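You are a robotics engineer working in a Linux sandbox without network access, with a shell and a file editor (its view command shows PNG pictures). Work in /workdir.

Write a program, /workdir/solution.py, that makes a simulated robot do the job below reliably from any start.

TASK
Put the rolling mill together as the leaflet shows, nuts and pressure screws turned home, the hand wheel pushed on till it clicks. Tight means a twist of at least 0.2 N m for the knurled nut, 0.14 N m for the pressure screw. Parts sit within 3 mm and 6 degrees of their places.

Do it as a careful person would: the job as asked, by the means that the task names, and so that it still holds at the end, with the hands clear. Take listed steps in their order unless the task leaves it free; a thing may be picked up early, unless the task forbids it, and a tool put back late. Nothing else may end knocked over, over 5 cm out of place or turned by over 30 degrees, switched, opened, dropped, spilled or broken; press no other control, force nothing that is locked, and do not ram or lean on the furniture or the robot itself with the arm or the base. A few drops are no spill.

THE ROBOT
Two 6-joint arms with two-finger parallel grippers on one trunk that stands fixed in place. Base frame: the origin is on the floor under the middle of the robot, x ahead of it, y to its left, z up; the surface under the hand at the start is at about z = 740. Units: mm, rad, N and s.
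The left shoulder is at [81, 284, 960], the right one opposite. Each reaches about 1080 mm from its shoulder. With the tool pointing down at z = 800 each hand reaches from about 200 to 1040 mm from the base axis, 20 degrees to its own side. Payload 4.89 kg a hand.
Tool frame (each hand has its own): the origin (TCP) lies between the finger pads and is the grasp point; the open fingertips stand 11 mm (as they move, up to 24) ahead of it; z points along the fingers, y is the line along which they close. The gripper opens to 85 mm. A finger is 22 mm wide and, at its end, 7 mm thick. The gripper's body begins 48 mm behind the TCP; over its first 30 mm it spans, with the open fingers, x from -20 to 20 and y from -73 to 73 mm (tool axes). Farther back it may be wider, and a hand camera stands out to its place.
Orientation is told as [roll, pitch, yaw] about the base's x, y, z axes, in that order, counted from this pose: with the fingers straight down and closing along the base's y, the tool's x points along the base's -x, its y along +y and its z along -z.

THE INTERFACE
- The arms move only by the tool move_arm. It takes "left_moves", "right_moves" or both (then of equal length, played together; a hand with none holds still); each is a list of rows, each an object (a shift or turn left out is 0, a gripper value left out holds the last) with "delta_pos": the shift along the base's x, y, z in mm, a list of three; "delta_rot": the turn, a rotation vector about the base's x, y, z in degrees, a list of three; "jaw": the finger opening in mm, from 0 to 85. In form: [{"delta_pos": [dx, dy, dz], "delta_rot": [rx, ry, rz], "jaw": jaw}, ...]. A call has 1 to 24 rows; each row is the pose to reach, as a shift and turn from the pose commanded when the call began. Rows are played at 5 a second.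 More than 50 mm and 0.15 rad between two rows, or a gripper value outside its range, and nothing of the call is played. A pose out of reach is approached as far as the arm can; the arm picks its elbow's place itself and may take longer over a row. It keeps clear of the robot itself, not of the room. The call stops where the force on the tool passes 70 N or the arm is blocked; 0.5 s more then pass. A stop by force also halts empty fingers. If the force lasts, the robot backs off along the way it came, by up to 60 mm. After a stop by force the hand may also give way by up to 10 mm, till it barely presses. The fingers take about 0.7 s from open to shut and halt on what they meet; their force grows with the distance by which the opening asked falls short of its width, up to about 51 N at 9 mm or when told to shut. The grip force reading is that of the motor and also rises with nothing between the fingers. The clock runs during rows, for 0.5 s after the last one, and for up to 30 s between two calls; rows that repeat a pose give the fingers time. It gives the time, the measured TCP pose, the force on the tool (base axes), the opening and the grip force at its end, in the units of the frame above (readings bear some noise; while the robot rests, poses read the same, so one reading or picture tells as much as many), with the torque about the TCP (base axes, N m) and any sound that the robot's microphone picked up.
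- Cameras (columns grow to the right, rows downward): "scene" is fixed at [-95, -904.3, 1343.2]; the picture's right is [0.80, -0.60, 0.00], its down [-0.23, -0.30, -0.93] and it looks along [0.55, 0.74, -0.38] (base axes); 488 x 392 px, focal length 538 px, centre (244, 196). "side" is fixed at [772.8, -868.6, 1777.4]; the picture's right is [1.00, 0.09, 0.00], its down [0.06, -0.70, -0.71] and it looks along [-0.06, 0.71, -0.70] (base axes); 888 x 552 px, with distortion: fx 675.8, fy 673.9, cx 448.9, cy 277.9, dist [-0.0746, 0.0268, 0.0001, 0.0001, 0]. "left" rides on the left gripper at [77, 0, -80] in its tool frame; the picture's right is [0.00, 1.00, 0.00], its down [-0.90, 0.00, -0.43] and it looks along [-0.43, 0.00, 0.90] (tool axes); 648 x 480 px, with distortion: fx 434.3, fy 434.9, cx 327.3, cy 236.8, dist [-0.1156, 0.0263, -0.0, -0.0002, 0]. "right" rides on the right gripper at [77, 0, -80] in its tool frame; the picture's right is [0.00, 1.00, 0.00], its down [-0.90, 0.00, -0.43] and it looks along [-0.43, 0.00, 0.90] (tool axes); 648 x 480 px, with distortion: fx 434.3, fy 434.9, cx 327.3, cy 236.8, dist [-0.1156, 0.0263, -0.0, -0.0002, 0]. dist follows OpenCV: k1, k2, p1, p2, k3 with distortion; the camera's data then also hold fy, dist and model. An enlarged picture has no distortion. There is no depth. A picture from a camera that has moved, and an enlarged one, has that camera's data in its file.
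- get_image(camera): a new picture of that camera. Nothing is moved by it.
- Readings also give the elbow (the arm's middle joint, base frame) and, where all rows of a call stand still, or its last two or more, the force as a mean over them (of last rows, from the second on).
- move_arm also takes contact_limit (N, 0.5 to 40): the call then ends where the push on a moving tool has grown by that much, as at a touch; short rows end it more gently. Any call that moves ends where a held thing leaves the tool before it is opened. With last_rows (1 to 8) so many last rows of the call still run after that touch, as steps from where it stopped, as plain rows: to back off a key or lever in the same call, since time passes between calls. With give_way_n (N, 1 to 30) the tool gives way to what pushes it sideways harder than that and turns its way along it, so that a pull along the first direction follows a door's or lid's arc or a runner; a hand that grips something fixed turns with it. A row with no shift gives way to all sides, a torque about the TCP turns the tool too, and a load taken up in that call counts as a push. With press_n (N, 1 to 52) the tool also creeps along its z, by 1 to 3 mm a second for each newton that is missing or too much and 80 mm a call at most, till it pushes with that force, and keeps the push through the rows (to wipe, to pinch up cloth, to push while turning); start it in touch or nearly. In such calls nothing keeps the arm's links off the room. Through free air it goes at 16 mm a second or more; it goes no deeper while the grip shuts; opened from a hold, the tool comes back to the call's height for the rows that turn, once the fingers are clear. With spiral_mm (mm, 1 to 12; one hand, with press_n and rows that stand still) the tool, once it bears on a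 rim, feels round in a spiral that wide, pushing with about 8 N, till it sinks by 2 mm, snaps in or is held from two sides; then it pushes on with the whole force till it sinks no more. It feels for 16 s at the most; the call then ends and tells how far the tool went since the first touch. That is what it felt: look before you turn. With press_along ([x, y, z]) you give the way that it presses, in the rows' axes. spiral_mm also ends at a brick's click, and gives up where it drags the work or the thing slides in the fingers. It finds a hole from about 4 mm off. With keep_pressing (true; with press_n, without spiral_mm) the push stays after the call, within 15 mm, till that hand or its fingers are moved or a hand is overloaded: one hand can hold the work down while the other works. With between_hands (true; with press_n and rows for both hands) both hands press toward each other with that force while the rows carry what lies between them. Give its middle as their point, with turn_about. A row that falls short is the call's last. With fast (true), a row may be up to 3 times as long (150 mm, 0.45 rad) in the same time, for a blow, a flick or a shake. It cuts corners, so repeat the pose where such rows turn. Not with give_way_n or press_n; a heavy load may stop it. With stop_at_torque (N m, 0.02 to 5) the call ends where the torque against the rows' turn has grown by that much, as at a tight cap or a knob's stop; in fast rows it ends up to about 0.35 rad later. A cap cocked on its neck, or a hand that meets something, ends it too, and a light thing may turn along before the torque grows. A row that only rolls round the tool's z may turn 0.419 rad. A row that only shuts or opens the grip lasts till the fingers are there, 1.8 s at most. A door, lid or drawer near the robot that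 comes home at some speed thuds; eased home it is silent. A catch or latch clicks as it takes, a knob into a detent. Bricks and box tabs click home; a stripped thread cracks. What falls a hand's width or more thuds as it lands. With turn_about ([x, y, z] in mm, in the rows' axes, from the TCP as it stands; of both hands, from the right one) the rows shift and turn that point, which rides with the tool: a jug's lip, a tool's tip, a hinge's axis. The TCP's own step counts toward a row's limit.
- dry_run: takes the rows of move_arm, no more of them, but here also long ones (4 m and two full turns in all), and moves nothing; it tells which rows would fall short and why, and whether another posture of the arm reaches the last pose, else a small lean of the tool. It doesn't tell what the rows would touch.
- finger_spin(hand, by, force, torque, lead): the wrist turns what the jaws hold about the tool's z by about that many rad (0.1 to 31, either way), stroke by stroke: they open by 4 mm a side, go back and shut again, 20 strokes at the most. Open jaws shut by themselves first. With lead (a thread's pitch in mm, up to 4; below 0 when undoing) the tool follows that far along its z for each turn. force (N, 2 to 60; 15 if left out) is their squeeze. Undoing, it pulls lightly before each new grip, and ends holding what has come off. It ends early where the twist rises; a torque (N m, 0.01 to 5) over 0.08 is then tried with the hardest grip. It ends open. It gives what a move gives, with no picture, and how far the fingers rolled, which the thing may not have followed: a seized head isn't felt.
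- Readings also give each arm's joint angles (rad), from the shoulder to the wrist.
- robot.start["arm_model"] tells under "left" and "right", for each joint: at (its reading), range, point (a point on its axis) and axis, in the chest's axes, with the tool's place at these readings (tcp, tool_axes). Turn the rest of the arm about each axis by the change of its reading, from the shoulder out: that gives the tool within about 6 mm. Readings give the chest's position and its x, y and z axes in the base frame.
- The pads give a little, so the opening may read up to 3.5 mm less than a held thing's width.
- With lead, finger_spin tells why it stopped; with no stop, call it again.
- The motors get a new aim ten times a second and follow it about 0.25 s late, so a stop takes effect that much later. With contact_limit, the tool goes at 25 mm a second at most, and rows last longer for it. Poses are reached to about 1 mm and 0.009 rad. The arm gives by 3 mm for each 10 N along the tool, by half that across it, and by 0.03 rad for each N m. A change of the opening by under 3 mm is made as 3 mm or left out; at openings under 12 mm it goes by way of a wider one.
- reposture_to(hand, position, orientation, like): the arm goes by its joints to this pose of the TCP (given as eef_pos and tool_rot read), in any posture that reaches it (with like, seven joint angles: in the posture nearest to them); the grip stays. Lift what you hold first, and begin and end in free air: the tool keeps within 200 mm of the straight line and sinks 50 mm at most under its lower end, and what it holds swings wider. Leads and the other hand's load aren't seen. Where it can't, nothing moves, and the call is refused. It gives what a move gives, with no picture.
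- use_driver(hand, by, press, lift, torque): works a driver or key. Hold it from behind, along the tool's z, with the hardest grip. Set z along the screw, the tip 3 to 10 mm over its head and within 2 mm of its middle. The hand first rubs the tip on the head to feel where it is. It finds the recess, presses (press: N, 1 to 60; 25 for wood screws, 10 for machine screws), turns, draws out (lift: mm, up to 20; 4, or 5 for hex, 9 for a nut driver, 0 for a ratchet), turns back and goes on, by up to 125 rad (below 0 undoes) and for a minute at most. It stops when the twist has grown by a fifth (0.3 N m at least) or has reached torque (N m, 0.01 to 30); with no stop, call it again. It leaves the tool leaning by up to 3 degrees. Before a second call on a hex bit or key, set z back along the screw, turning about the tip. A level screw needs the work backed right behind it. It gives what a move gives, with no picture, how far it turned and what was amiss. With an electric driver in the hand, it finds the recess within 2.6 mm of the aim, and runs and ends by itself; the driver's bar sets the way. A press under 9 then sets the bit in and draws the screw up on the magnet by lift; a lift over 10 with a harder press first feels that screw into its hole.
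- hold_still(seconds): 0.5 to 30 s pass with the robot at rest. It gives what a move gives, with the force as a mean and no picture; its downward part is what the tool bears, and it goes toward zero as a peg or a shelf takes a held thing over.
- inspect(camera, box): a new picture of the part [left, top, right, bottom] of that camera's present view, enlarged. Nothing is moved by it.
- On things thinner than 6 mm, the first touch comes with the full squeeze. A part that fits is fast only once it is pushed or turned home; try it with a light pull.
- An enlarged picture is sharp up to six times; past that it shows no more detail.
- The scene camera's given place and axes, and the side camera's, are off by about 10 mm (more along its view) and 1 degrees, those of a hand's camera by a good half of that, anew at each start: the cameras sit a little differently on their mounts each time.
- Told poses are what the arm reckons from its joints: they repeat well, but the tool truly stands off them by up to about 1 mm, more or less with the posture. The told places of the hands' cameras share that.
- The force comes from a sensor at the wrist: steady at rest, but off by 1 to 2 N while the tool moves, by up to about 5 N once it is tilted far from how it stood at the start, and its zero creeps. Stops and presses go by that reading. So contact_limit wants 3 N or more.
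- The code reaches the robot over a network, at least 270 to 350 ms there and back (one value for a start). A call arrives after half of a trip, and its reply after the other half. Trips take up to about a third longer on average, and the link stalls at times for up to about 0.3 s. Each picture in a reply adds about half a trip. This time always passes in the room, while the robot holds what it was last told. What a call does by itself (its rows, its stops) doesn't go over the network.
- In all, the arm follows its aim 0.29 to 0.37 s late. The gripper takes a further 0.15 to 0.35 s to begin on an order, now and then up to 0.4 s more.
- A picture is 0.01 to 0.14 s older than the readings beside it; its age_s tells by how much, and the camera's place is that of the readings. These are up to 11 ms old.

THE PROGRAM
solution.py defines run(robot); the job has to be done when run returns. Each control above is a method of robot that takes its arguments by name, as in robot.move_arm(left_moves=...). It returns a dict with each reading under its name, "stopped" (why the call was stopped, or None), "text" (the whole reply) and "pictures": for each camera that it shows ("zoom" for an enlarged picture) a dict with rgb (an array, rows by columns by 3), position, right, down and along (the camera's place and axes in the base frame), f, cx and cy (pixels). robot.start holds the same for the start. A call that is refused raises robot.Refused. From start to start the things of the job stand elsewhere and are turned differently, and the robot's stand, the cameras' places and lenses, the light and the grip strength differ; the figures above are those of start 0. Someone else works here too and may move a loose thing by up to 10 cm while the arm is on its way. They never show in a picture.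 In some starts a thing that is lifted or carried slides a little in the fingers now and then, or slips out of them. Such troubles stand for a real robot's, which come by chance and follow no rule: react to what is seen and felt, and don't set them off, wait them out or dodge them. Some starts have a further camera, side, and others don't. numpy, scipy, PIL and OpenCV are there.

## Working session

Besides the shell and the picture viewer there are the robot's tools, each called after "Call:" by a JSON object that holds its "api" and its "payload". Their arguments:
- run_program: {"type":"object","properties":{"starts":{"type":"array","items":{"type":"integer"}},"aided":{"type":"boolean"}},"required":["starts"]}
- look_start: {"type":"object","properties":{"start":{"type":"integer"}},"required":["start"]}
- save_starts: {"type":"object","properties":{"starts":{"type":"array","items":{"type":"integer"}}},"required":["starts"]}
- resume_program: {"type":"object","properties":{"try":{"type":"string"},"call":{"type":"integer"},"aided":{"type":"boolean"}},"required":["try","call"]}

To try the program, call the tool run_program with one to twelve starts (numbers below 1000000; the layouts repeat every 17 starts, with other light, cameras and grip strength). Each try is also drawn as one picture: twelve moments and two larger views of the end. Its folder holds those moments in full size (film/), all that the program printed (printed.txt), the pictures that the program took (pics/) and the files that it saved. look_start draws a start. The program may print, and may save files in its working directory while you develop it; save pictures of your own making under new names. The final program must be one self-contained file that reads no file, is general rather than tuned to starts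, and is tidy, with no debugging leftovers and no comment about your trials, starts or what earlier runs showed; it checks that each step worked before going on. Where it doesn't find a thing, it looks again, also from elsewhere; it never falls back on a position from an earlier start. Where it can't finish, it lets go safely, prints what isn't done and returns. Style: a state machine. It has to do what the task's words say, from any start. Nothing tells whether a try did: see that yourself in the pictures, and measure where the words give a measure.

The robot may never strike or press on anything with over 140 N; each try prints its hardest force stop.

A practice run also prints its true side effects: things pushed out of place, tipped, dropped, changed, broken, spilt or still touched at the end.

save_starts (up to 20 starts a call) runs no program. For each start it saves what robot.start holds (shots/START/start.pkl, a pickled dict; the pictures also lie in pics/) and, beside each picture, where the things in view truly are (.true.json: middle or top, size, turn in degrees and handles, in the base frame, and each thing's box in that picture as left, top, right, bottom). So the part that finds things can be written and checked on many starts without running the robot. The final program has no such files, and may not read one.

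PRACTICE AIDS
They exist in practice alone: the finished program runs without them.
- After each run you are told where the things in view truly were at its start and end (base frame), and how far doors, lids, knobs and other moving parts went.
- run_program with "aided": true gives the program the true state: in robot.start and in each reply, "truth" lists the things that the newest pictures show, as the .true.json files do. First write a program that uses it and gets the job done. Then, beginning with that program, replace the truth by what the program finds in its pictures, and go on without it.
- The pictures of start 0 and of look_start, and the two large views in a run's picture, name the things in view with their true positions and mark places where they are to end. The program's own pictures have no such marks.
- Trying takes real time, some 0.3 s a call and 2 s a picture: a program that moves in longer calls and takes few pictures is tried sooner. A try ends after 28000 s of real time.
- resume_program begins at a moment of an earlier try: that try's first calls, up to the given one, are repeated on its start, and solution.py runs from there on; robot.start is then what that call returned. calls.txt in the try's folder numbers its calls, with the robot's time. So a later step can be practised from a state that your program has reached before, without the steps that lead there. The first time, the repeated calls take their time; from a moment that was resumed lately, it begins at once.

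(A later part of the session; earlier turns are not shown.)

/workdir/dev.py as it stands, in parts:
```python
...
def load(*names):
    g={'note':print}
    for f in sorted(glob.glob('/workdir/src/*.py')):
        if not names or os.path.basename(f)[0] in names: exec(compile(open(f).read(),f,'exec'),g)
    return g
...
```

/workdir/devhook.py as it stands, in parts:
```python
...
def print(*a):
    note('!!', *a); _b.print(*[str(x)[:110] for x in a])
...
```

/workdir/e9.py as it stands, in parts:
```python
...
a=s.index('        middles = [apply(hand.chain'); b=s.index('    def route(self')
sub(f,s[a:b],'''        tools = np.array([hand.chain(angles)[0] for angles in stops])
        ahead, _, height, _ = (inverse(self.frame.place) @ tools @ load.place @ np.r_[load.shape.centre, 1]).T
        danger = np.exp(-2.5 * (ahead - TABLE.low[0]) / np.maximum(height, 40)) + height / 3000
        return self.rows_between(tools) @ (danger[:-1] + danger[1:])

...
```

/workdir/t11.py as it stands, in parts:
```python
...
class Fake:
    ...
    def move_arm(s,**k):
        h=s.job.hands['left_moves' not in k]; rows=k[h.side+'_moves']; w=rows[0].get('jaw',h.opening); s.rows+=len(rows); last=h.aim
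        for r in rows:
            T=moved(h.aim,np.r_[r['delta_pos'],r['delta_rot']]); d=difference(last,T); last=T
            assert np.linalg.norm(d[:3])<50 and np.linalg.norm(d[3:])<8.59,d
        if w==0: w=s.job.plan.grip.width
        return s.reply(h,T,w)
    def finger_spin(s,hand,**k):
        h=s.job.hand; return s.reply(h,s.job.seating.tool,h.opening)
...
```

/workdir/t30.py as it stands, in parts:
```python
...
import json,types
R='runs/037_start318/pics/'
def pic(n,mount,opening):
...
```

View /workdir/view/a.png

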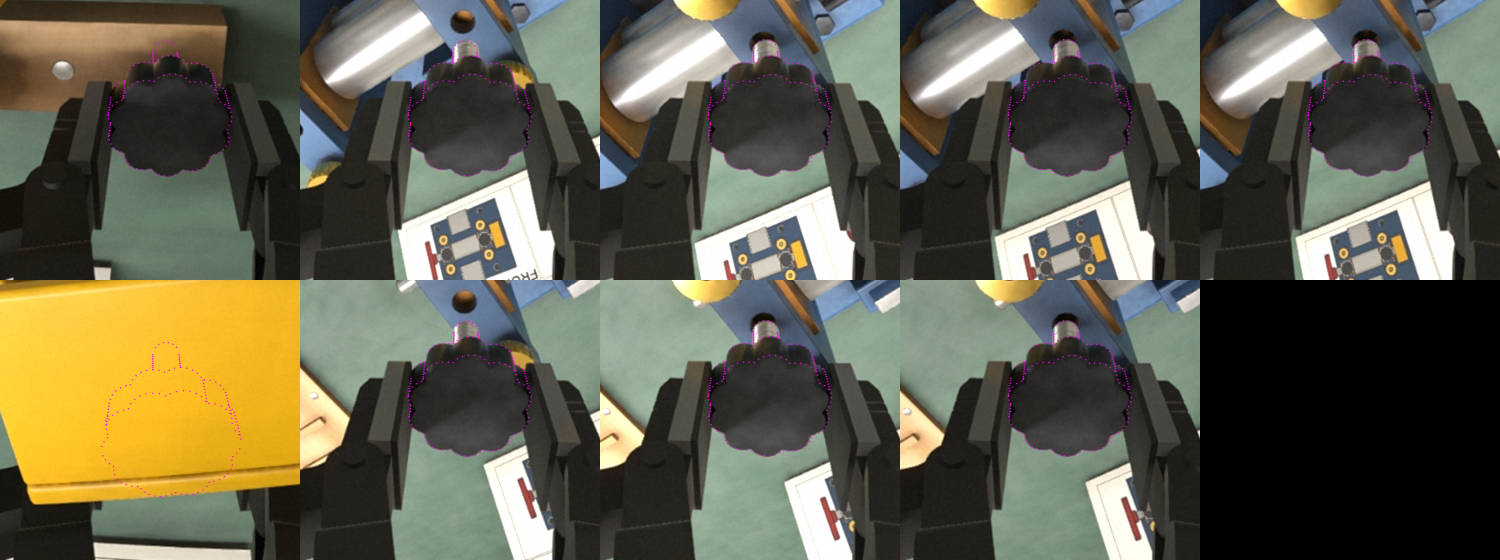

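```bash
cd /workdir && cat > x_screw.py <<'E'
import numpy as np
def show(tag, r):
    print(tag, r['left_eef_pos'], 'F', r['left_ft_force'], 'w', r['left_grip_width'], (r.get('stopped') or '')[:50], [l for l in r['text'].splitlines() if 'heard' in l or 'rolled' in l])
    return r
def go(robot, d, n, **k):
    return robot.move_arm(left_moves=[{'delta_pos': (np.array(d, float) * (i + 1) / n).tolist()} for i in range(n)], **k)
def run(robot):
    z0 = 954.2
    r = show('up', go(robot, (0, 0, 19), 4, contact_limit=7))
    for n in (4, 4, 10, 20):
        r = show(f'down{n}', go(robot, (0, 0, 935.3 - r['left_eef_pos'][2]), n, contact_limit=7))
        if r['stopped']:
            break
        r = show('up', go(robot, (0, 0, z0 - r['left_eef_pos'][2]), 4, contact_limit=7))
    else:
        return
    for i in range(4):
        r = show('spin', robot.finger_spin(hand='left', by=31, force=20, torque=0.21, lead=1.25))
        if r['stopped']: break
E
cp x_screw.py solution.py
```

```text
(no output)
```

Call:
{"api": "resume_program", "payload": {"try": "037_start318", "call": 376}}

```text
start 318: the program ran to its end; ended at 1621 s after 9 calls; force stops 0; side effects: mill screw1 is still touched; picture: runs/039_start318/film.png
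truly, at the start (base frame, mm): saddle bearing middle [425.0, 221.0, 750.0], turned -122.0 degrees; saddle bearing middle [437.0, 316.0, 750.0], turned -65.0 degrees; double bearing middle [750.0, 194.0, 760.0], turned -55.0 degrees; double bearing middle [797.0, 368.0, 760.0], turned -99.0 degrees; arch bearing middle [519.0, 191.0, 756.0], turned -83.0 degrees; arch bearing middle [542.0, 276.0, 756.0], turned -120.0 degrees; long roller middle [607.0, -240.0, 768.0], turned 0.0 degrees; short roller middle [693.0, -224.0, 768.0], turned -180.0 degrees; bridge plate middle [601.0, 500.0, 746.0], turned 170.0 degrees; bridge plate middle [501.0, 411.0, 746.0], turned -112.0 degrees; feed table middle [447.0, -42.0, 756.0], turned 110.0 degrees; feed table middle [436.0, -438.0, 756.0], turned -153.0 degrees; gear guard middle [653.0, 261.0, 799.0], turned -172.0 degrees; knurled nut middle [720.0, 88.0, 747.0], turned 27.0 degrees; knurled nut middle [406.0, 115.0, 747.0], turned -24.0 degrees; knurled nut middle [498.0, -151.0, 747.0], turned 116.0 degrees
truly, at the end (base frame, mm): saddle bearing middle [600.0, -2.0, 792.0], turned -90.0 degrees; saddle bearing middle [600.0, 102.0, 792.0], turned -90.0 degrees; double bearing middle [600.0, -2.0, 822.0], turned -90.0 degrees; double bearing middle [600.0, 102.0, 822.0], turned -90.0 degrees; arch bearing middle [600.0, -2.0, 859.0], turned -90.0 degrees; arch bearing middle [600.0, 102.0, 859.0], turned -90.0 degrees; long roller middle [600.0, 45.0, 802.0], turned 0.0 degrees; short roller middle [600.0, 61.0, 843.0], turned -180.0 degrees; bridge plate middle [600.0, -2.0, 883.0], turned -90.0 degrees; bridge plate middle [600.0, 102.0, 883.0], turned -90.0 degrees; feed table middle [447.0, -42.0, 756.0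], turned 110.0 degrees; feed table middle [436.0, -438.0, 756.0], turned -153.0 degrees; gear guard middle [653.0, 261.0, 799.0], turned -172.0 degrees; knurled nut middle [565.0, 102.0, 896.0], turned 130.0 degrees; knurled nut middle [565.0, -2.0, 896.0], turned 130.0 degrees; knurled nut middle [635.0, 102.0, 896.0], turned 102.0 degrees
up [600.2, -3.2, 954.3] F [-0.8, 1.5, -1.7] w 34.7  []
down4 [600.3, -3.1, 935.9] F [-0.9, 1.0, -0.7] w 34.7  []
up [600.0, -2.9, 953.6] F [-1.0, 1.1, -1.9] w 34.7  []
down4 [600.0, -2.9, 935.5] F [-0.3, 1.0, -0.6] w 34.7  []
up [599.9, -2.6, 954.1] F [-0.8, 0.7, -1.3] w 34.7  []
down10 [599.9, -2.9, 935.4] F [-0.5, 0.3, -0.8] w 34.7  []
up [600.0, -2.7, 954.2] F [-0.3, 1.1, -1.8] w 34.7  []
down20 [600.3, -2.8, 934.9] F [-0.4, 1.1, -0.3] w 34.7  []
up [599.9, -2.8, 954.2] F [-0.7, 0.9, -1.6] w 34.7  []
```

```bash
cd /workdir && cp final_v8.py solution.py; cat > view/_s.py <<'E'
import sys,cv2,numpy as np,glob,os
d=sys.argv[1]; a,b=int(sys.argv[2]),int(sys.argv[3])
ims=[]
for f in sorted(glob.glob(f'{d}/pics/*.png')):
    n=int(os.path.basename(f)[:3])
    if a<=n<=b:
        im=cv2.resize(cv2.imread(f),(216,160),interpolation=cv2.INTER_AREA); cv2.putText(im,str(n),(4,16),0,.6,(0,255,255),2); ims.append(im)
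cols=7
while len(ims)%cols: ims.append(np.zeros_like(ims[0]))
cv2.imwrite('view/a.png',np.vstack([np.hstack(ims[i:i+cols]) for i in range(0,len(ims),cols)]))
E
python3 view/_s.py runs/037_start318 160 275; grep -m1 finger_spin runs/037_start3*/calls.txt
```

```text
runs/037_start306/calls.txt:235 578.5 s finger_spin
runs/037_start307/calls.txt:254 604.3 s finger_spin
runs/037_start309/calls.txt:236 568.2 s finger_spin
runs/037_start310/calls.txt:280 708.9 s finger_spin
runs/037_start312/calls.txt:215 541.0 s finger_spin
runs/037_start317/calls.txt:222 548.6 s finger_spin
runs/037_start318/calls.txt:241 581.4 s finger_spin
runs/037_start319/calls.txt:234 575.3 s finger_spin
runs/037_start321/calls.txt:248 629.0 s finger_spin
runs/037_start322/calls.txt:235 578.7 s finger_spin
```

View /workdir/view/a.png

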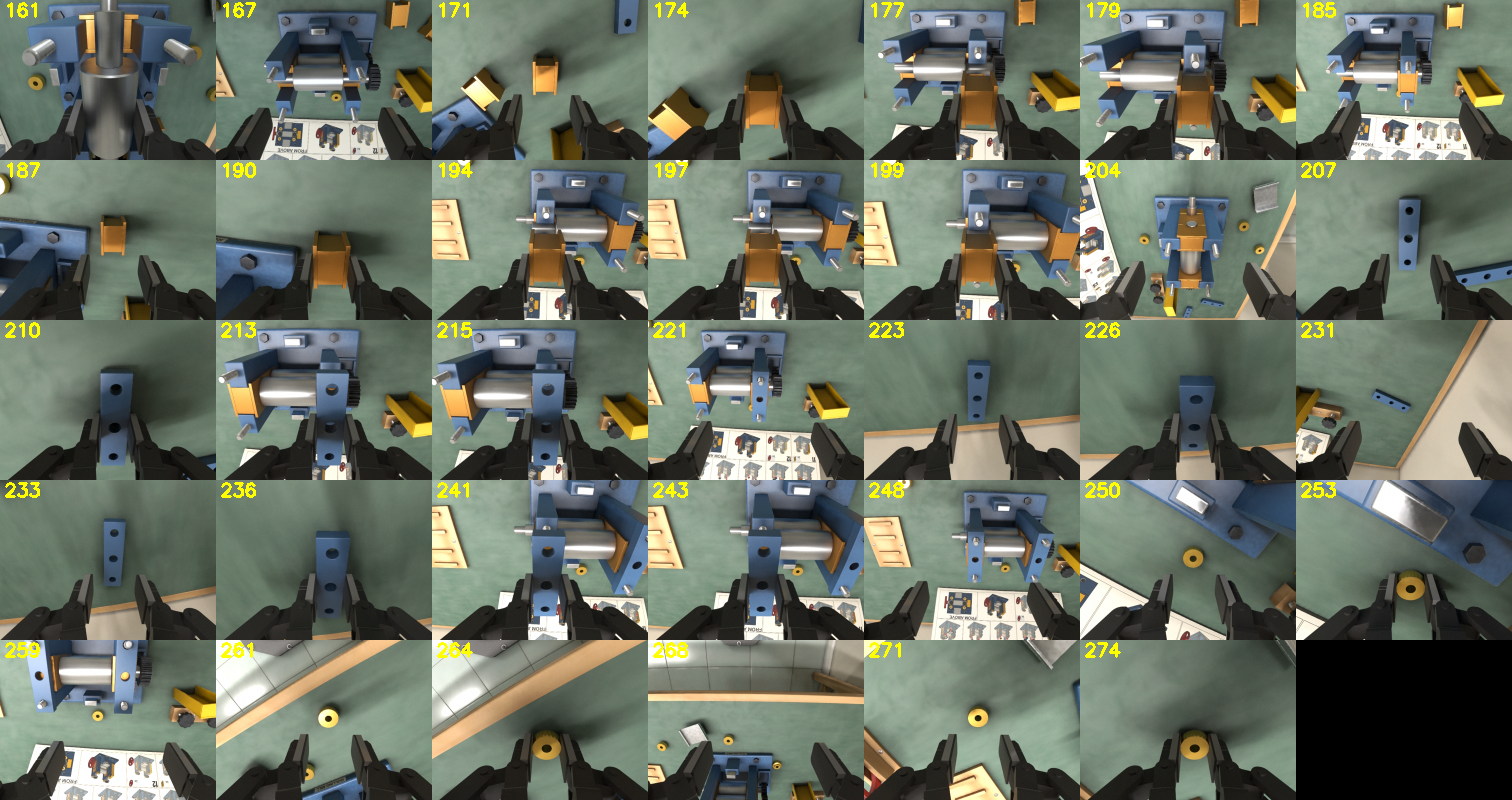

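```bash
cd /workdir && python3 - <<'E'
import cv2,numpy as np
R='runs/037_start318/pics/'
ims=[]
for n in (207,210,223,226,233,236):
    im=cv2.imread(R+f'{n}_left.png')
    x0=250 if n not in (233,) else 270
    y0,y1=(90,340) if n in(207,223,233) else (140,450)
    c=im[y0:y1,x0:x0+150].astype(np.float32); c=np.clip(c*1.7,0,255).astype(np.uint8)
    c=cv2.resize(c,None,fx=800/(y1-y0),fy=800/(y1-y0),interpolation=cv2.INTER_CUBIC)[:800]
    c=c[:,c.shape[1]//2-150:c.shape[1]//2+150].copy()
    cv2.putText(c,str(n),(4,20),0,.7,(0,255,255),2); ims.append(c)
cv2.imwrite('view/a.png',np.hstack(ims))
E
cat falls.py | head -30; grep -l "plate" runs/*/log.txt | wc -l; for f in runs/*/log.txt; do awk -v f=$f '/^== /{s=$0} /^!! /{ if (s ~ /bridge plate/) print f, s, substr($0,1,140)}' $f; done; cat runs/*/printed.txt | grep -i plate | sort | uniq -c
```

```text
import glob,re,numpy as np,sys
num=lambda s:np.array([float(x) for x in re.findall(r'-?\d+\.?\d*',s)])
for f in sorted(glob.glob('runs/0*/log.txt')):
    if len(sys.argv)>1 and f[5:8] not in sys.argv[1:]: continue
    L=open(f).read().splitlines(); state=None; plan=None; z0=None; fr=None
    for i,l in enumerate(L):
        if l.startswith('calibrated'): fr=num(l.split('[')[1].split(']')[0])
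        if l.startswith('=='): state=l.split()[1]
        if l.startswith('plan'): plan=l
        if state=='grasp' and '[0]' in l and '->' in l: z0=num(l.split('->')[1].split(']')[0])
        if 'left the tool' in l and l.startswith('  #') and plan and z0 is not None:
            p=num(l.split('->')[1].split(']')[0]); kind=' '.join(plan.split()[2:4])
            nxt=[]
            for m in L[i:]:
                if m.startswith('plan') and kind in m: nxt.append(num(m.split('[')[1].split(']')[0]).round().tolist())
                if len(nxt)>2 or m.startswith('DROP'): break
            d=[round(float(np.hypot(*(np.array(n[:2])-p[:2])))) for n in nxt]
            print(f[5:17],state,kind,'h',round(p[2]-z0[2]),'rel',None if fr is None else (p-fr)[:2].round(),'dist of next picks',d,'thud' if 'thud' in l else '')
62
runs/020_start17/log.txt == carry step 9 bridge plate cpu 28 !! Setback: the right arm has no clear way
runs/020_start17/log.txt == put_down step 9 bridge plate cpu 29 !! Setback: the right arm has no clear way
runs/020_start17/log.txt == carry step 9 bridge plate cpu 30 !! Setback: the right arm has no clear way
runs/020_start17/log.txt == put_down step 9 bridge plate cpu 31 !! Setback: the right arm has no clear way
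runs/021_start20/log.txt == grasp step 8 bridge plate cpu 26 !! Setback: the bridge plate did not come up
runs/021_start20/log.txt == carry step 9 bridge plate cpu 30 !! Setback: the left arm was stopped on its way: stopped in row 11 (left hand): the held thing left the tool; the commanded pose is now the 
runs/021_start21/log.txt == grasp step 9 bridge plate cpu 27 !! Setback: the fingers met something over the bridge plate
runs/021_start21/log.txt == grasp step 9 bridge plate cpu 29 !! Setback: the fingers met something over the bridge plate
runs/021_start21/log.txt == grasp step 9 bridge plate cpu 30 !! Setback: the fingers met something over the bridge plate
runs/021_start21/log.txt == grasp step 9 bridge plate cpu 32 !! Setback: the fingers met something over the bridge plate
runs/021_start21/log.txt == grasp step 9 bridge plate cpu 34 !! Setback: the fingers met something over the bridge plate
runs/021_start21/log.txt == grasp step 9 bridge plate cpu 35 !! Setback: the fingers met something over the bridge plate
runs/021_start21/log.txt == grasp step 9 bridge plate cpu 37 !! Setback: the fingers met something over the bridge plate
runs/021_start21/log.txt == grasp step 9 bridge plate cpu 38 !! Setback: the fingers met something over the bridge plate
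runs/021_start21/log.txt == grasp step 9 bridge plate cpu 40 !! Setback: the fingers met something over the bridge plate
runs/021_start21/log.txt == finish step 9 bridge plate cpu 40 !! Not done: bridge plate, knurled nut, knurled nut, knurled nut, knurled nut, pressure screw, pressure screw, feed table, feed table, gear 
runs/026_start35/log.txt == grasp step 9 bridge plate cpu 30 !! Setback: the fingers met something over the bridge plate
runs/029_start14/log.txt == carry step 8 bridge plate cpu 146 !! Setback: dropped
runs/029_start14/log.txt == carry step 9 bridge plate cpu 149 !! Setback: dropped
runs/029_start3/log.txt == carry step 8 bridge plate cpu 156 !! Setback: dropped
runs/029_start3/log.txt == carry step 9 bridge plate cpu 157 !! Setback: dropped
runs/029_start5/log.txt == carry step 8 bridge plate cpu 132 !! Setback: dropped
runs/029_start5/log.txt == carry step 9 bridge plate cpu 133 !! Setback: dropped
runs/030_start14/log.txt == carry step 8 bridge plate cpu 141 !! Setback: dropped
runs/030_start14/log.txt == carry step 9 bridge plate cpu 142 !! Setback: dropped
runs/030_start3/log.txt == carry step 8 bridge plate cpu 115 !! Setback: dropped
runs/030_start3/log.txt == grasp step 9 bridge plate cpu 117 !! Setback: the bridge plate did not come up
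runs/030_start3/log.txt == carry step 9 bridge plate cpu 117 !! Setback: dropped
runs/030_start3/log.txt == grasp step 9 bridge plate cpu 118 !! Setback: the bridge plate did not come up
runs/030_start9/log.txt == carry step 8 bridge plate cpu 181 !! Setback: dropped
runs/030_start9/log.txt == grasp step 9 bridge plate cpu 264 !! Setback: the bridge plate did not come up
runs/030_start9/log.txt == carry step 9 bridge plate cpu 268 !! Setback: dropped
runs/032_start105/log.txt == grasp step 9 bridge plate cpu 42 !! Setback: the bridge plate did not come up
runs/032_start105/log.txt == grasp step 9 bridge plate cpu 45 !! Setback: the bridge plate did not come up
runs/034_start113/log.txt == carry step 9 bridge plate cpu 46 !! Setback: dropped
runs/034_start119/log.txt == carry step 9 bridge plate cpu 47 !! Setback: dropped
runs/034_start122/log.txt == carry step 9 bridge plate cpu 61 !! Setback: dropped
      1 Not done: bridge plate, knurled nut, knurled nut, knurled nut, knurled nut, pressure screw, pressure screw, fe
      3 Not done: double bearing, short roller, arch bearing, arch bearing, bridge plate, bridge plate, knurled nut, k
      1 Not done: short roller, arch bearing, arch bearing, bridge plate, bridge plate, knurled nut, knurled nut, knur
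      3 Setback: the bridge plate did not come up
     10 Setback: the fingers met something over the bridge plate
```

View /workdir/view/a.png

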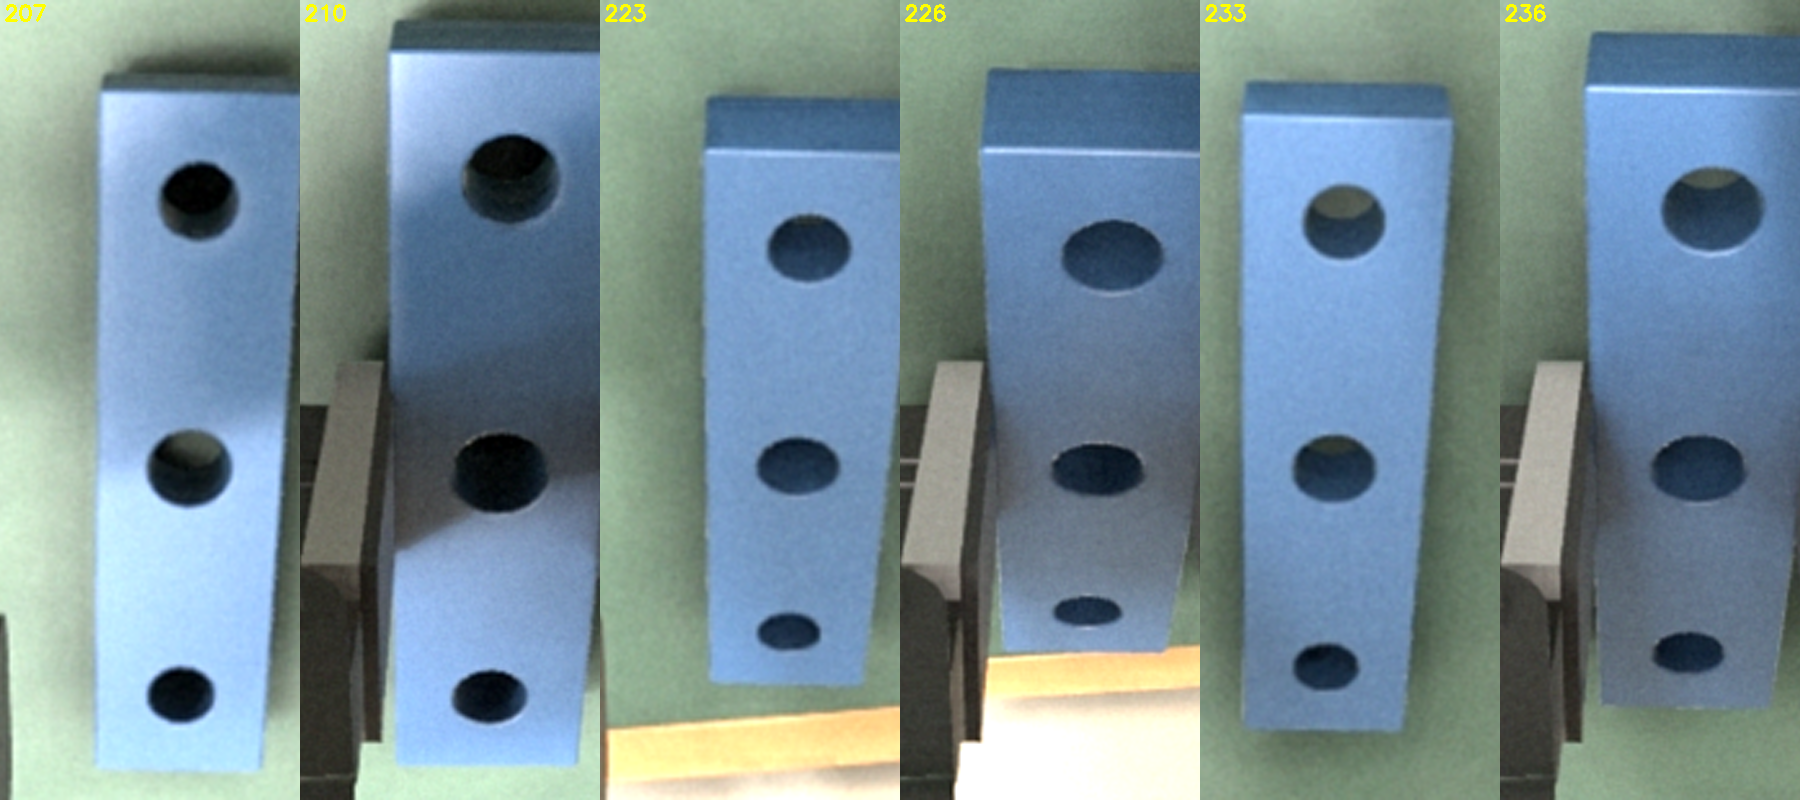

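```bash
cd /workdir && f=$(ls shots/0/*.true.json shots/0/pics/*.true.json 2>/dev/null | head -1); python3 - <<E
import json
d=json.load(open("$f"))
L=d if isinstance(d,list) else d.get('things',d)
for t in L:
    if 'plate' in str(t): print(t)
E
sed -n 200,240p runs/037_start318/calls.txt | tr '\n' ';'; ls runs/037_start318/pics | grep png | awk -F_ '$1<=250' | wc -l; grep -c get_image <(head -241 runs/037_start318/calls.txt); cat x_drop.py | head -40
```

```text
{'name': 'bridge plate', 'centre': [685.0, 421.0, 746.0], 'size': [24.0, 96.0, 12.0], 'yaw': -18.0, 'tilt': 0, 'foot_top_z': [740.0, 752.0], 'box': [352, 307, 433, 347]}
{'name': 'bridge plate', 'centre': [516.0, 395.0, 746.0], 'size': [24.0, 96.0, 12.0], 'yaw': 164.0, 'tilt': 0, 'foot_top_z': [740.0, 752.0], 'box': [330, 172, 425, 220]}
200 434.0 s move_arm;201 441.8 s move_arm;202 444.1 s move_arm;203 444.4 s get_image;204 445.9 s move_arm;205 446.2 s get_image;206 449.0 s move_arm;207 450.9 s move_arm;208 452.3 s move_arm;209 454.4 s move_arm;210 454.7 s get_image;211 458.3 s move_arm;212 458.6 s get_image;213 462.2 s move_arm;214 464.0 s move_arm;215 464.4 s get_image;216 466.1 s move_arm;217 470.6 s move_arm;218 473.9 s move_arm;219 475.7 s move_arm;220 476.0 s get_image;221 479.9 s move_arm;222 480.2 s get_image;223 483.8 s move_arm;224 485.6 s move_arm;225 485.9 s get_image;226 487.7 s move_arm;227 490.8 s move_arm;228 493.6 s move_arm;229 494.0 s get_image;230 498.0 s move_arm;231 498.4 s get_image;232 501.9 s move_arm;233 503.6 s move_arm;234 504.0 s get_image;235 505.8 s move_arm;236 511.4 s move_arm;237 511.6 s get_image;238 513.1 s move_arm;239 513.5 s get_image;240 515.5 s move_arm;80
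85
# practice only: drop each part once on its way, and see whether it is found and taken again
_rng = np.random.default_rng(int(_time.time()))
_dropped = {}
ONLY = None
def _carry(self):
    step = self.step
    if step not in _dropped:
        self.seating = self.planner.seating(self.hand, self.hold.place, self.plan.grip.width, 0.7)
        if self.seating is not None and _rng.random() < 0.7:
            self.crew.park(self.bench.other(self.hand))
            path = self.bench.route(self.hand, shifted(self.seating.tool, -(step.entry + 10) * self.way), self.hand.opening, self.hold)
            if path: self.hand.follow(path[:int(_rng.integers(2, max(3, min(12, len(path) - 1))))])
        at = self.hand.tool @ self.hold.place
        _dropped[step] = f'{self.name[:8]}@{apply(inverse(self.bench.frame.place), apply(at, step.kind.shape.centre)).round()}'
        note('DROP', _dropped[step]); self.hand.set_jaw(self.hold.width + 12); self.hand.follow([self.hand.aim] * 3, jaw=0)
        self._was = self.plan.thing; self._others = [t for t in self.at_hand()]
        raise Trouble('dropped')
    return _result(self, 'ok')
def _result(self, how):
    note('RESULT', how, _dropped.get(self.step)); _b.print(how, self.name[:4], {k.__name__[:1]: v for k, v in self.visits.items() if k.__name__ in ('search', 'put_down', 'rummage')}, end='; ')
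    if self.hold and self.hold.lasts:
        self.visits.clear()
        try: self.put_back()()
        except Trouble: self.let_go()
    self.done[self.step] = None
    if how != 'ok' and self.lacking(): self.steps = [s for s in self.steps if s is not self.step]
    self._others = []
    return self.next_step
def _give_up(self): return _result(self, 'FAIL')
_at_hand = Job.at_hand
Job.at_hand = lambda self: [t for t in _at_hand(self) if t not in getattr(self, '_others', [])]
_search = Job.search
def _search1(self):
    if self.visits[self.search] > 3 or self.visits[self.rummage] > 1: return self.give_up
    return _search(self)
_carry.__name__, _give_up.__name__, _search1.__name__ = 'carry', 'give_up', 'search'
Job.carry, Job.give_up, Job.search, Job.review = _carry, _give_up, _search1, Job.finish
Job.loose_kinds = lambda self: [k for k in [*HOLDERS, *PARTS] if k in self.lacking() and not any(k in dict(h.contents) for h in self.lacking()) or k.stand is None and not k.contents]
def print(*a): note('!!', *a)
```

```bash
cd /workdir && cat > solution.py <<'E'
def run(robot):
    r = robot.get_image(camera='side') if 0 else robot.get_image(camera='scene')
    for t in r['truth']:
        if any(w in t['name'] for w in ('plate', 'screw', 'nut', 'bearing')): print({k: v for k, v in t.items() if k != 'box'})
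E
```

```text
(no output)
```

Call:
{"api": "resume_program", "payload": {"try": "037_start318", "call": 376, "aided": true}}

```text
start 318: the program ran to its end; ended at 1601 s after 1 calls; force stops 0; side effects: mill screw1 is still touched; picture: runs/040_start318/film.png
truly, at the start (base frame, mm): saddle bearing middle [425.0, 221.0, 750.0], turned -122.0 degrees; saddle bearing middle [437.0, 316.0, 750.0], turned -65.0 degrees; double bearing middle [750.0, 194.0, 760.0], turned -55.0 degrees; double bearing middle [797.0, 368.0, 760.0], turned -99.0 degrees; arch bearing middle [519.0, 191.0, 756.0], turned -83.0 degrees; arch bearing middle [542.0, 276.0, 756.0], turned -120.0 degrees; long roller middle [607.0, -240.0, 768.0], turned 0.0 degrees; short roller middle [693.0, -224.0, 768.0], turned -180.0 degrees; bridge plate middle [601.0, 500.0, 746.0], turned 170.0 degrees; bridge plate middle [501.0, 411.0, 746.0], turned -112.0 degrees; feed table middle [447.0, -42.0, 756.0], turned 110.0 degrees; feed table middle [436.0, -438.0, 756.0], turned -153.0 degrees; gear guard middle [653.0, 261.0, 799.0], turned -172.0 degrees; knurled nut middle [720.0, 88.0, 747.0], turned 27.0 degrees; knurled nut middle [406.0, 115.0, 747.0], turned -24.0 degrees; knurled nut middle [498.0, -151.0, 747.0], turned 116.0 degrees
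truly, at the end (base frame, mm): saddle bearing middle [600.0, -2.0, 792.0], turned -90.0 degrees; saddle bearing middle [600.0, 102.0, 792.0], turned -90.0 degrees; double bearing middle [600.0, -2.0, 822.0], turned -90.0 degrees; double bearing middle [600.0, 102.0, 822.0], turned -90.0 degrees; arch bearing middle [600.0, -2.0, 859.0], turned -90.0 degrees; arch bearing middle [600.0, 102.0, 859.0], turned -90.0 degrees; long roller middle [600.0, 45.0, 802.0], turned 0.0 degrees; short roller middle [600.0, 61.0, 843.0], turned -180.0 degrees; bridge plate middle [600.0, -2.0, 883.0], turned -90.0 degrees; bridge plate middle [600.0, 102.0, 883.0], turned -90.0 degrees; feed table middle [447.0, -42.0, 756.0], turned 110.0 degrees; feed table middle [436.0, -438.0, 756.0], turned -153.0 degrees; gear guard middle [653.0, 261.0, 799.0], turned -172.0 degrees; knurled nut middle [565.0, 102.0, 896.0], turned 130.0 degrees; knurled nut middle [565.0, -2.0, 896.0], turned 130.0 degrees; knurled nut middle [635.0, 102.0, 896.0], turned 102.0 degrees
{'name': 'saddle bearing', 'centre': [600.0, -2.0, 792.0], 'size': [30.0, 45.0, 20.0], 'yaw': -90.0, 'tilt': 0, 'foot_top_z': [782.0, 802.0]}
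{'name': 'saddle bearing', 'centre': [600.0, 102.0, 792.0], 'size': [30.0, 45.0, 20.0], 'yaw': -90.0, 'tilt': 0, 'foot_top_z': [782.0, 802.0]}
{'name': 'double bearing', 'centre': [600.0, -2.0, 822.0], 'size': [30.0, 45.0, 41.0], 'yaw': -90.0, 'tilt': 0, 'foot_top_z': [802.0, 843.0]}
{'name': 'double bearing', 'centre': [600.0, 102.0, 822.0], 'size': [30.0, 45.0, 41.0], 'yaw': -90.0, 'tilt': 0, 'foot_top_z': [802.0, 843.0]}
{'name': 'arch bearing', 'centre': [600.0, -2.0, 859.0], 'size': [30.0, 45.0, 32.0], 'yaw': -90.0, 'tilt': 0, 'foot_top_z': [843.0, 875.0]}
{'name': 'arch bearing', 'centre': [600.0, 102.0, 859.0], 'size': [30.0, 45.0, 32.0], 'yaw': -90.0, 'tilt': 0, 'foot_top_z': [843.0, 875.0]}
{'name': 'bridge plate', 'centre': [600.0, -2.0, 883.0], 'size': [24.0, 96.0, 12.0], 'yaw': -90.0, 'tilt': 180, 'foot_top_z': [877.0, 889.0]}
{'name': 'bridge plate', 'centre': [600.0, 102.0, 883.0], 'size': [24.0, 96.0, 12.0], 'yaw': -90.0, 'tilt': 0, 'foot_top_z': [877.0, 889.0]}
{'name': 'knurled nut', 'centre': [565.0, 102.0, 896.0], 'size': [26.0, 25.0, 15.0], 'yaw': 130.0, 'tilt': 0, 'foot_top_z': [889.0, 904.0]}
{'name': 'knurled nut', 'centre': [565.0, -2.0, 896.0], 'size': [26.0, 25.0, 15.0], 'yaw': 130.0, 'tilt': 0, 'foot_top_z': [889.0, 904.0]}
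{'name': 'knurled nut', 'centre': [635.0, 102.0, 896.0], 'size': [26.0, 25.0, 15.0], 'yaw': 102.0, 'tilt': 0, 'foot_top_z': [889.0, 904.0]}
```

```bash
cd /workdir && cp final_v8.py solution.py; python3 - <<'E'
import glob,os
c=[l.split()[0] for l in open('runs/037_start318/calls.txt') if 'get_image' in l]
p=sorted(os.path.basename(f)[:-4] for f in glob.glob('runs/037_start318/pics/*.png') if not os.path.basename(f).startswith('000'))
print(len(c),len(p)); print([(a,b) for a,b in zip(c,p) if 200<int(b[:3])<262])
E
python3 -c "
import json;print(json.load(open('runs/037_start318/pics/248_left.json')))"; ls view | head -30; cat leaf.py | head -30
```

```text
156 156
[('170', '204_left'), ('172', '207_left'), ('175', '210_left'), ('178', '213_left'), ('180', '215_left'), ('185', '221_left'), ('187', '223_left'), ('190', '226_left'), ('194', '231_left'), ('196', '233_left'), ('199', '236_left'), ('203', '241_left'), ('205', '243_left'), ('210', '248_left'), ('212', '250_left'), ('215', '253_left'), ('220', '259_left'), ('222', '261_left')]
{'position': [470.4, -2.6, 1071.7], 'right': [0.0005, 1.0, 0.0026], 'down': [0.8286, -0.0019, 0.5598], 'along': [0.5598, 0.0019, -0.8286], 'f': 434.3, 'cx': 327.3, 'cy': 236.8, 'fy': 434.9, 'dist': [-0.1156, 0.0263, -0.0, -0.0002, 0], 'model': 'radial', 'age_s': 0.119}
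_m.py
_s.py
a.png
b.png
c.png
d.png
e.png
leaf.png
m318.pkl
import cv2,pickle,numpy as np
d='runs/003_start0/'
a=pickle.load(open(d+'a1.pkl','rb'))
S=3.2
M=np.zeros((int(480*S),int(648*S),3),np.uint8)
for i in range(12):
    z=pickle.load(open(d+f'z{i}.pkl','rb'))
    k=a['f']*S/z['f']
    A=np.array([[k,0,324*S-k*z['cx']],[0,k,240*S-k*z['cy']]])
    w=cv2.warpAffine(z['rgb'],A,M.shape[1::-1],flags=cv2.INTER_CUBIC); m=cv2.warpAffine(np.ones(z['rgb'].shape[:2],np.uint8),A,M.shape[1::-1],flags=cv2.INTER_NEAREST)
    m=cv2.erode(m,np.ones((5,5)))
    M[m>0]=w[m>0]
    print(z['rgb'].shape,z['f'])
M=M[0:1150,200:1950][::-1,::-1,::-1]
cv2.imwrite('view/leaf.png',M)
```

```bash
cd /workdir && cat > solution.py <<'E'
import numpy as np, cv2
def go(robot, d, rot=(0, 0, 0), n=8):
    return robot.move_arm(left_moves=[{'delta_pos': (np.array(d, float) * (i + 1) / n).tolist(), 'delta_rot': (np.array(rot, float) * (i + 1) / n).tolist()} for i in range(n)])
def zoom(robot, pt, name, half=54):
    p = robot.get_image(camera='left')['pictures']['left']
    v = np.array(pt) - p['position']; x, y = v @ p['right'] / (v @ p['along']), v @ p['down'] / (v @ p['along'])
    u, w = p['cx'] + p['f'] * x - 0, p['cy'] + p['f'] * y
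    z = robot.inspect(camera='left', box=[int(u - half), int(w - half * .75), int(u + half), int(w + half * .75)])['pictures']['zoom']
    cv2.imwrite(name + '.png', z['rgb'][..., ::-1]); cv2.imwrite(name + '_w.png', p['rgb'][..., ::-1])
def run(robot):
    r = robot.hold_still(seconds=0.5); print(r['left_eef_pos'], r['left_tool_rot'])
    at = np.array(r['left_eef_pos'])
    for k, (x, z) in enumerate(((600, 960), (630, 950))):
        for y in (-2, 102):
            r = go(robot, np.array((x, y, z)) - at); at = np.array((x, y, z))
            zoom(robot, (600, y, 889), f'h{k}_{y}')
E
```

```text
(no output)
```

Call:
{"api": "resume_program", "payload": {"try": "037_start318", "call": 210}}

```text
start 318: the program ran to its end; ended at 471 s after 13 calls; force stops 0; side effects: none; picture: runs/041_start318/film.png
truly, at the start (base frame, mm): saddle bearing middle [425.0, 221.0, 750.0], turned -122.0 degrees; saddle bearing middle [437.0, 316.0, 750.0], turned -65.0 degrees; double bearing middle [750.0, 194.0, 760.0], turned -55.0 degrees; double bearing middle [797.0, 368.0, 760.0], turned -99.0 degrees; arch bearing middle [519.0, 191.0, 756.0], turned -83.0 degrees; arch bearing middle [542.0, 276.0, 756.0], turned -120.0 degrees; long roller middle [607.0, -240.0, 768.0], turned 0.0 degrees; short roller middle [693.0, -224.0, 768.0], turned -180.0 degrees; bridge plate middle [601.0, 500.0, 746.0], turned 170.0 degrees; bridge plate middle [501.0, 411.0, 746.0], turned -112.0 degrees; feed table middle [447.0, -42.0, 756.0], turned 110.0 degrees; feed table middle [436.0, -438.0, 756.0], turned -153.0 degrees; gear guard middle [653.0, 261.0, 799.0], turned -172.0 degrees; knurled nut middle [720.0, 88.0, 747.0], turned 27.0 degrees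; knurled nut middle [406.0, 115.0, 747.0], turned -24.0 degrees; knurled nut middle [498.0, -151.0, 747.0], turned 116.0 degrees
truly, at the end (base frame, mm): saddle bearing middle [600.0, -2.0, 792.0], turned -90.0 degrees; saddle bearing middle [600.0, 102.0, 792.0], turned -90.0 degrees; double bearing middle [600.0, -2.0, 822.0], turned -90.0 degrees; double bearing middle [600.0, 102.0, 822.0], turned -90.0 degrees; arch bearing middle [600.0, -2.0, 859.0], turned -90.0 degrees; arch bearing middle [600.0, 102.0, 859.0], turned -90.0 degrees; long roller middle [600.0, 45.0, 802.0], turned 0.0 degrees; short roller middle [600.0, 61.0, 843.0], turned -180.0 degrees; bridge plate middle [600.0, -2.0, 883.0], turned -90.0 degrees; bridge plate middle [600.0, 102.0, 883.0], turned -90.0 degrees; feed table middle [447.0, -42.0, 756.0], turned 110.0 degrees; feed table middle [436.0, -438.0, 756.0], turned -153.0 degrees; gear guard middle [653.0, 261.0, 799.0], turned -172.0 degrees; knurled nut middle [720.0, 88.0, 747.0], turned 27.0 degrees; knurled nut middle [406.0, 115.0, 747.0], turned -24.0 degrees; knurled nut middle [498.0, -151.0, 747.0], turned 116.0 degrees
[558.5, -1.5, 1004.3] [0.004, -0.15, -0.002]
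```

```bash
cd /workdir && cp final_v8.py solution.py; ls runs/041*; python3 - <<'E'
import cv2,glob,numpy as np
d=glob.glob('runs/041*')[0]
r=[np.hstack([cv2.resize(cv2.imread(f'{d}/h{k}_{y}.png'),(640,480)) for y in (-2,102)]+[cv2.resize(cv2.imread(f'{d}/h{k}_-2_w.png'),(320,480))]) for k in (0,1)]
cv2.imwrite('view/a.png',np.vstack(r))
E
```

```text
calls.txt
film
film.png
h0_-2.png
h0_-2_w.png
h0_102.png
h0_102_w.png
h1_-2.png
h1_-2_w.png
h1_102.png
h1_102_w.png
pics
printed.txt
solution.py
```

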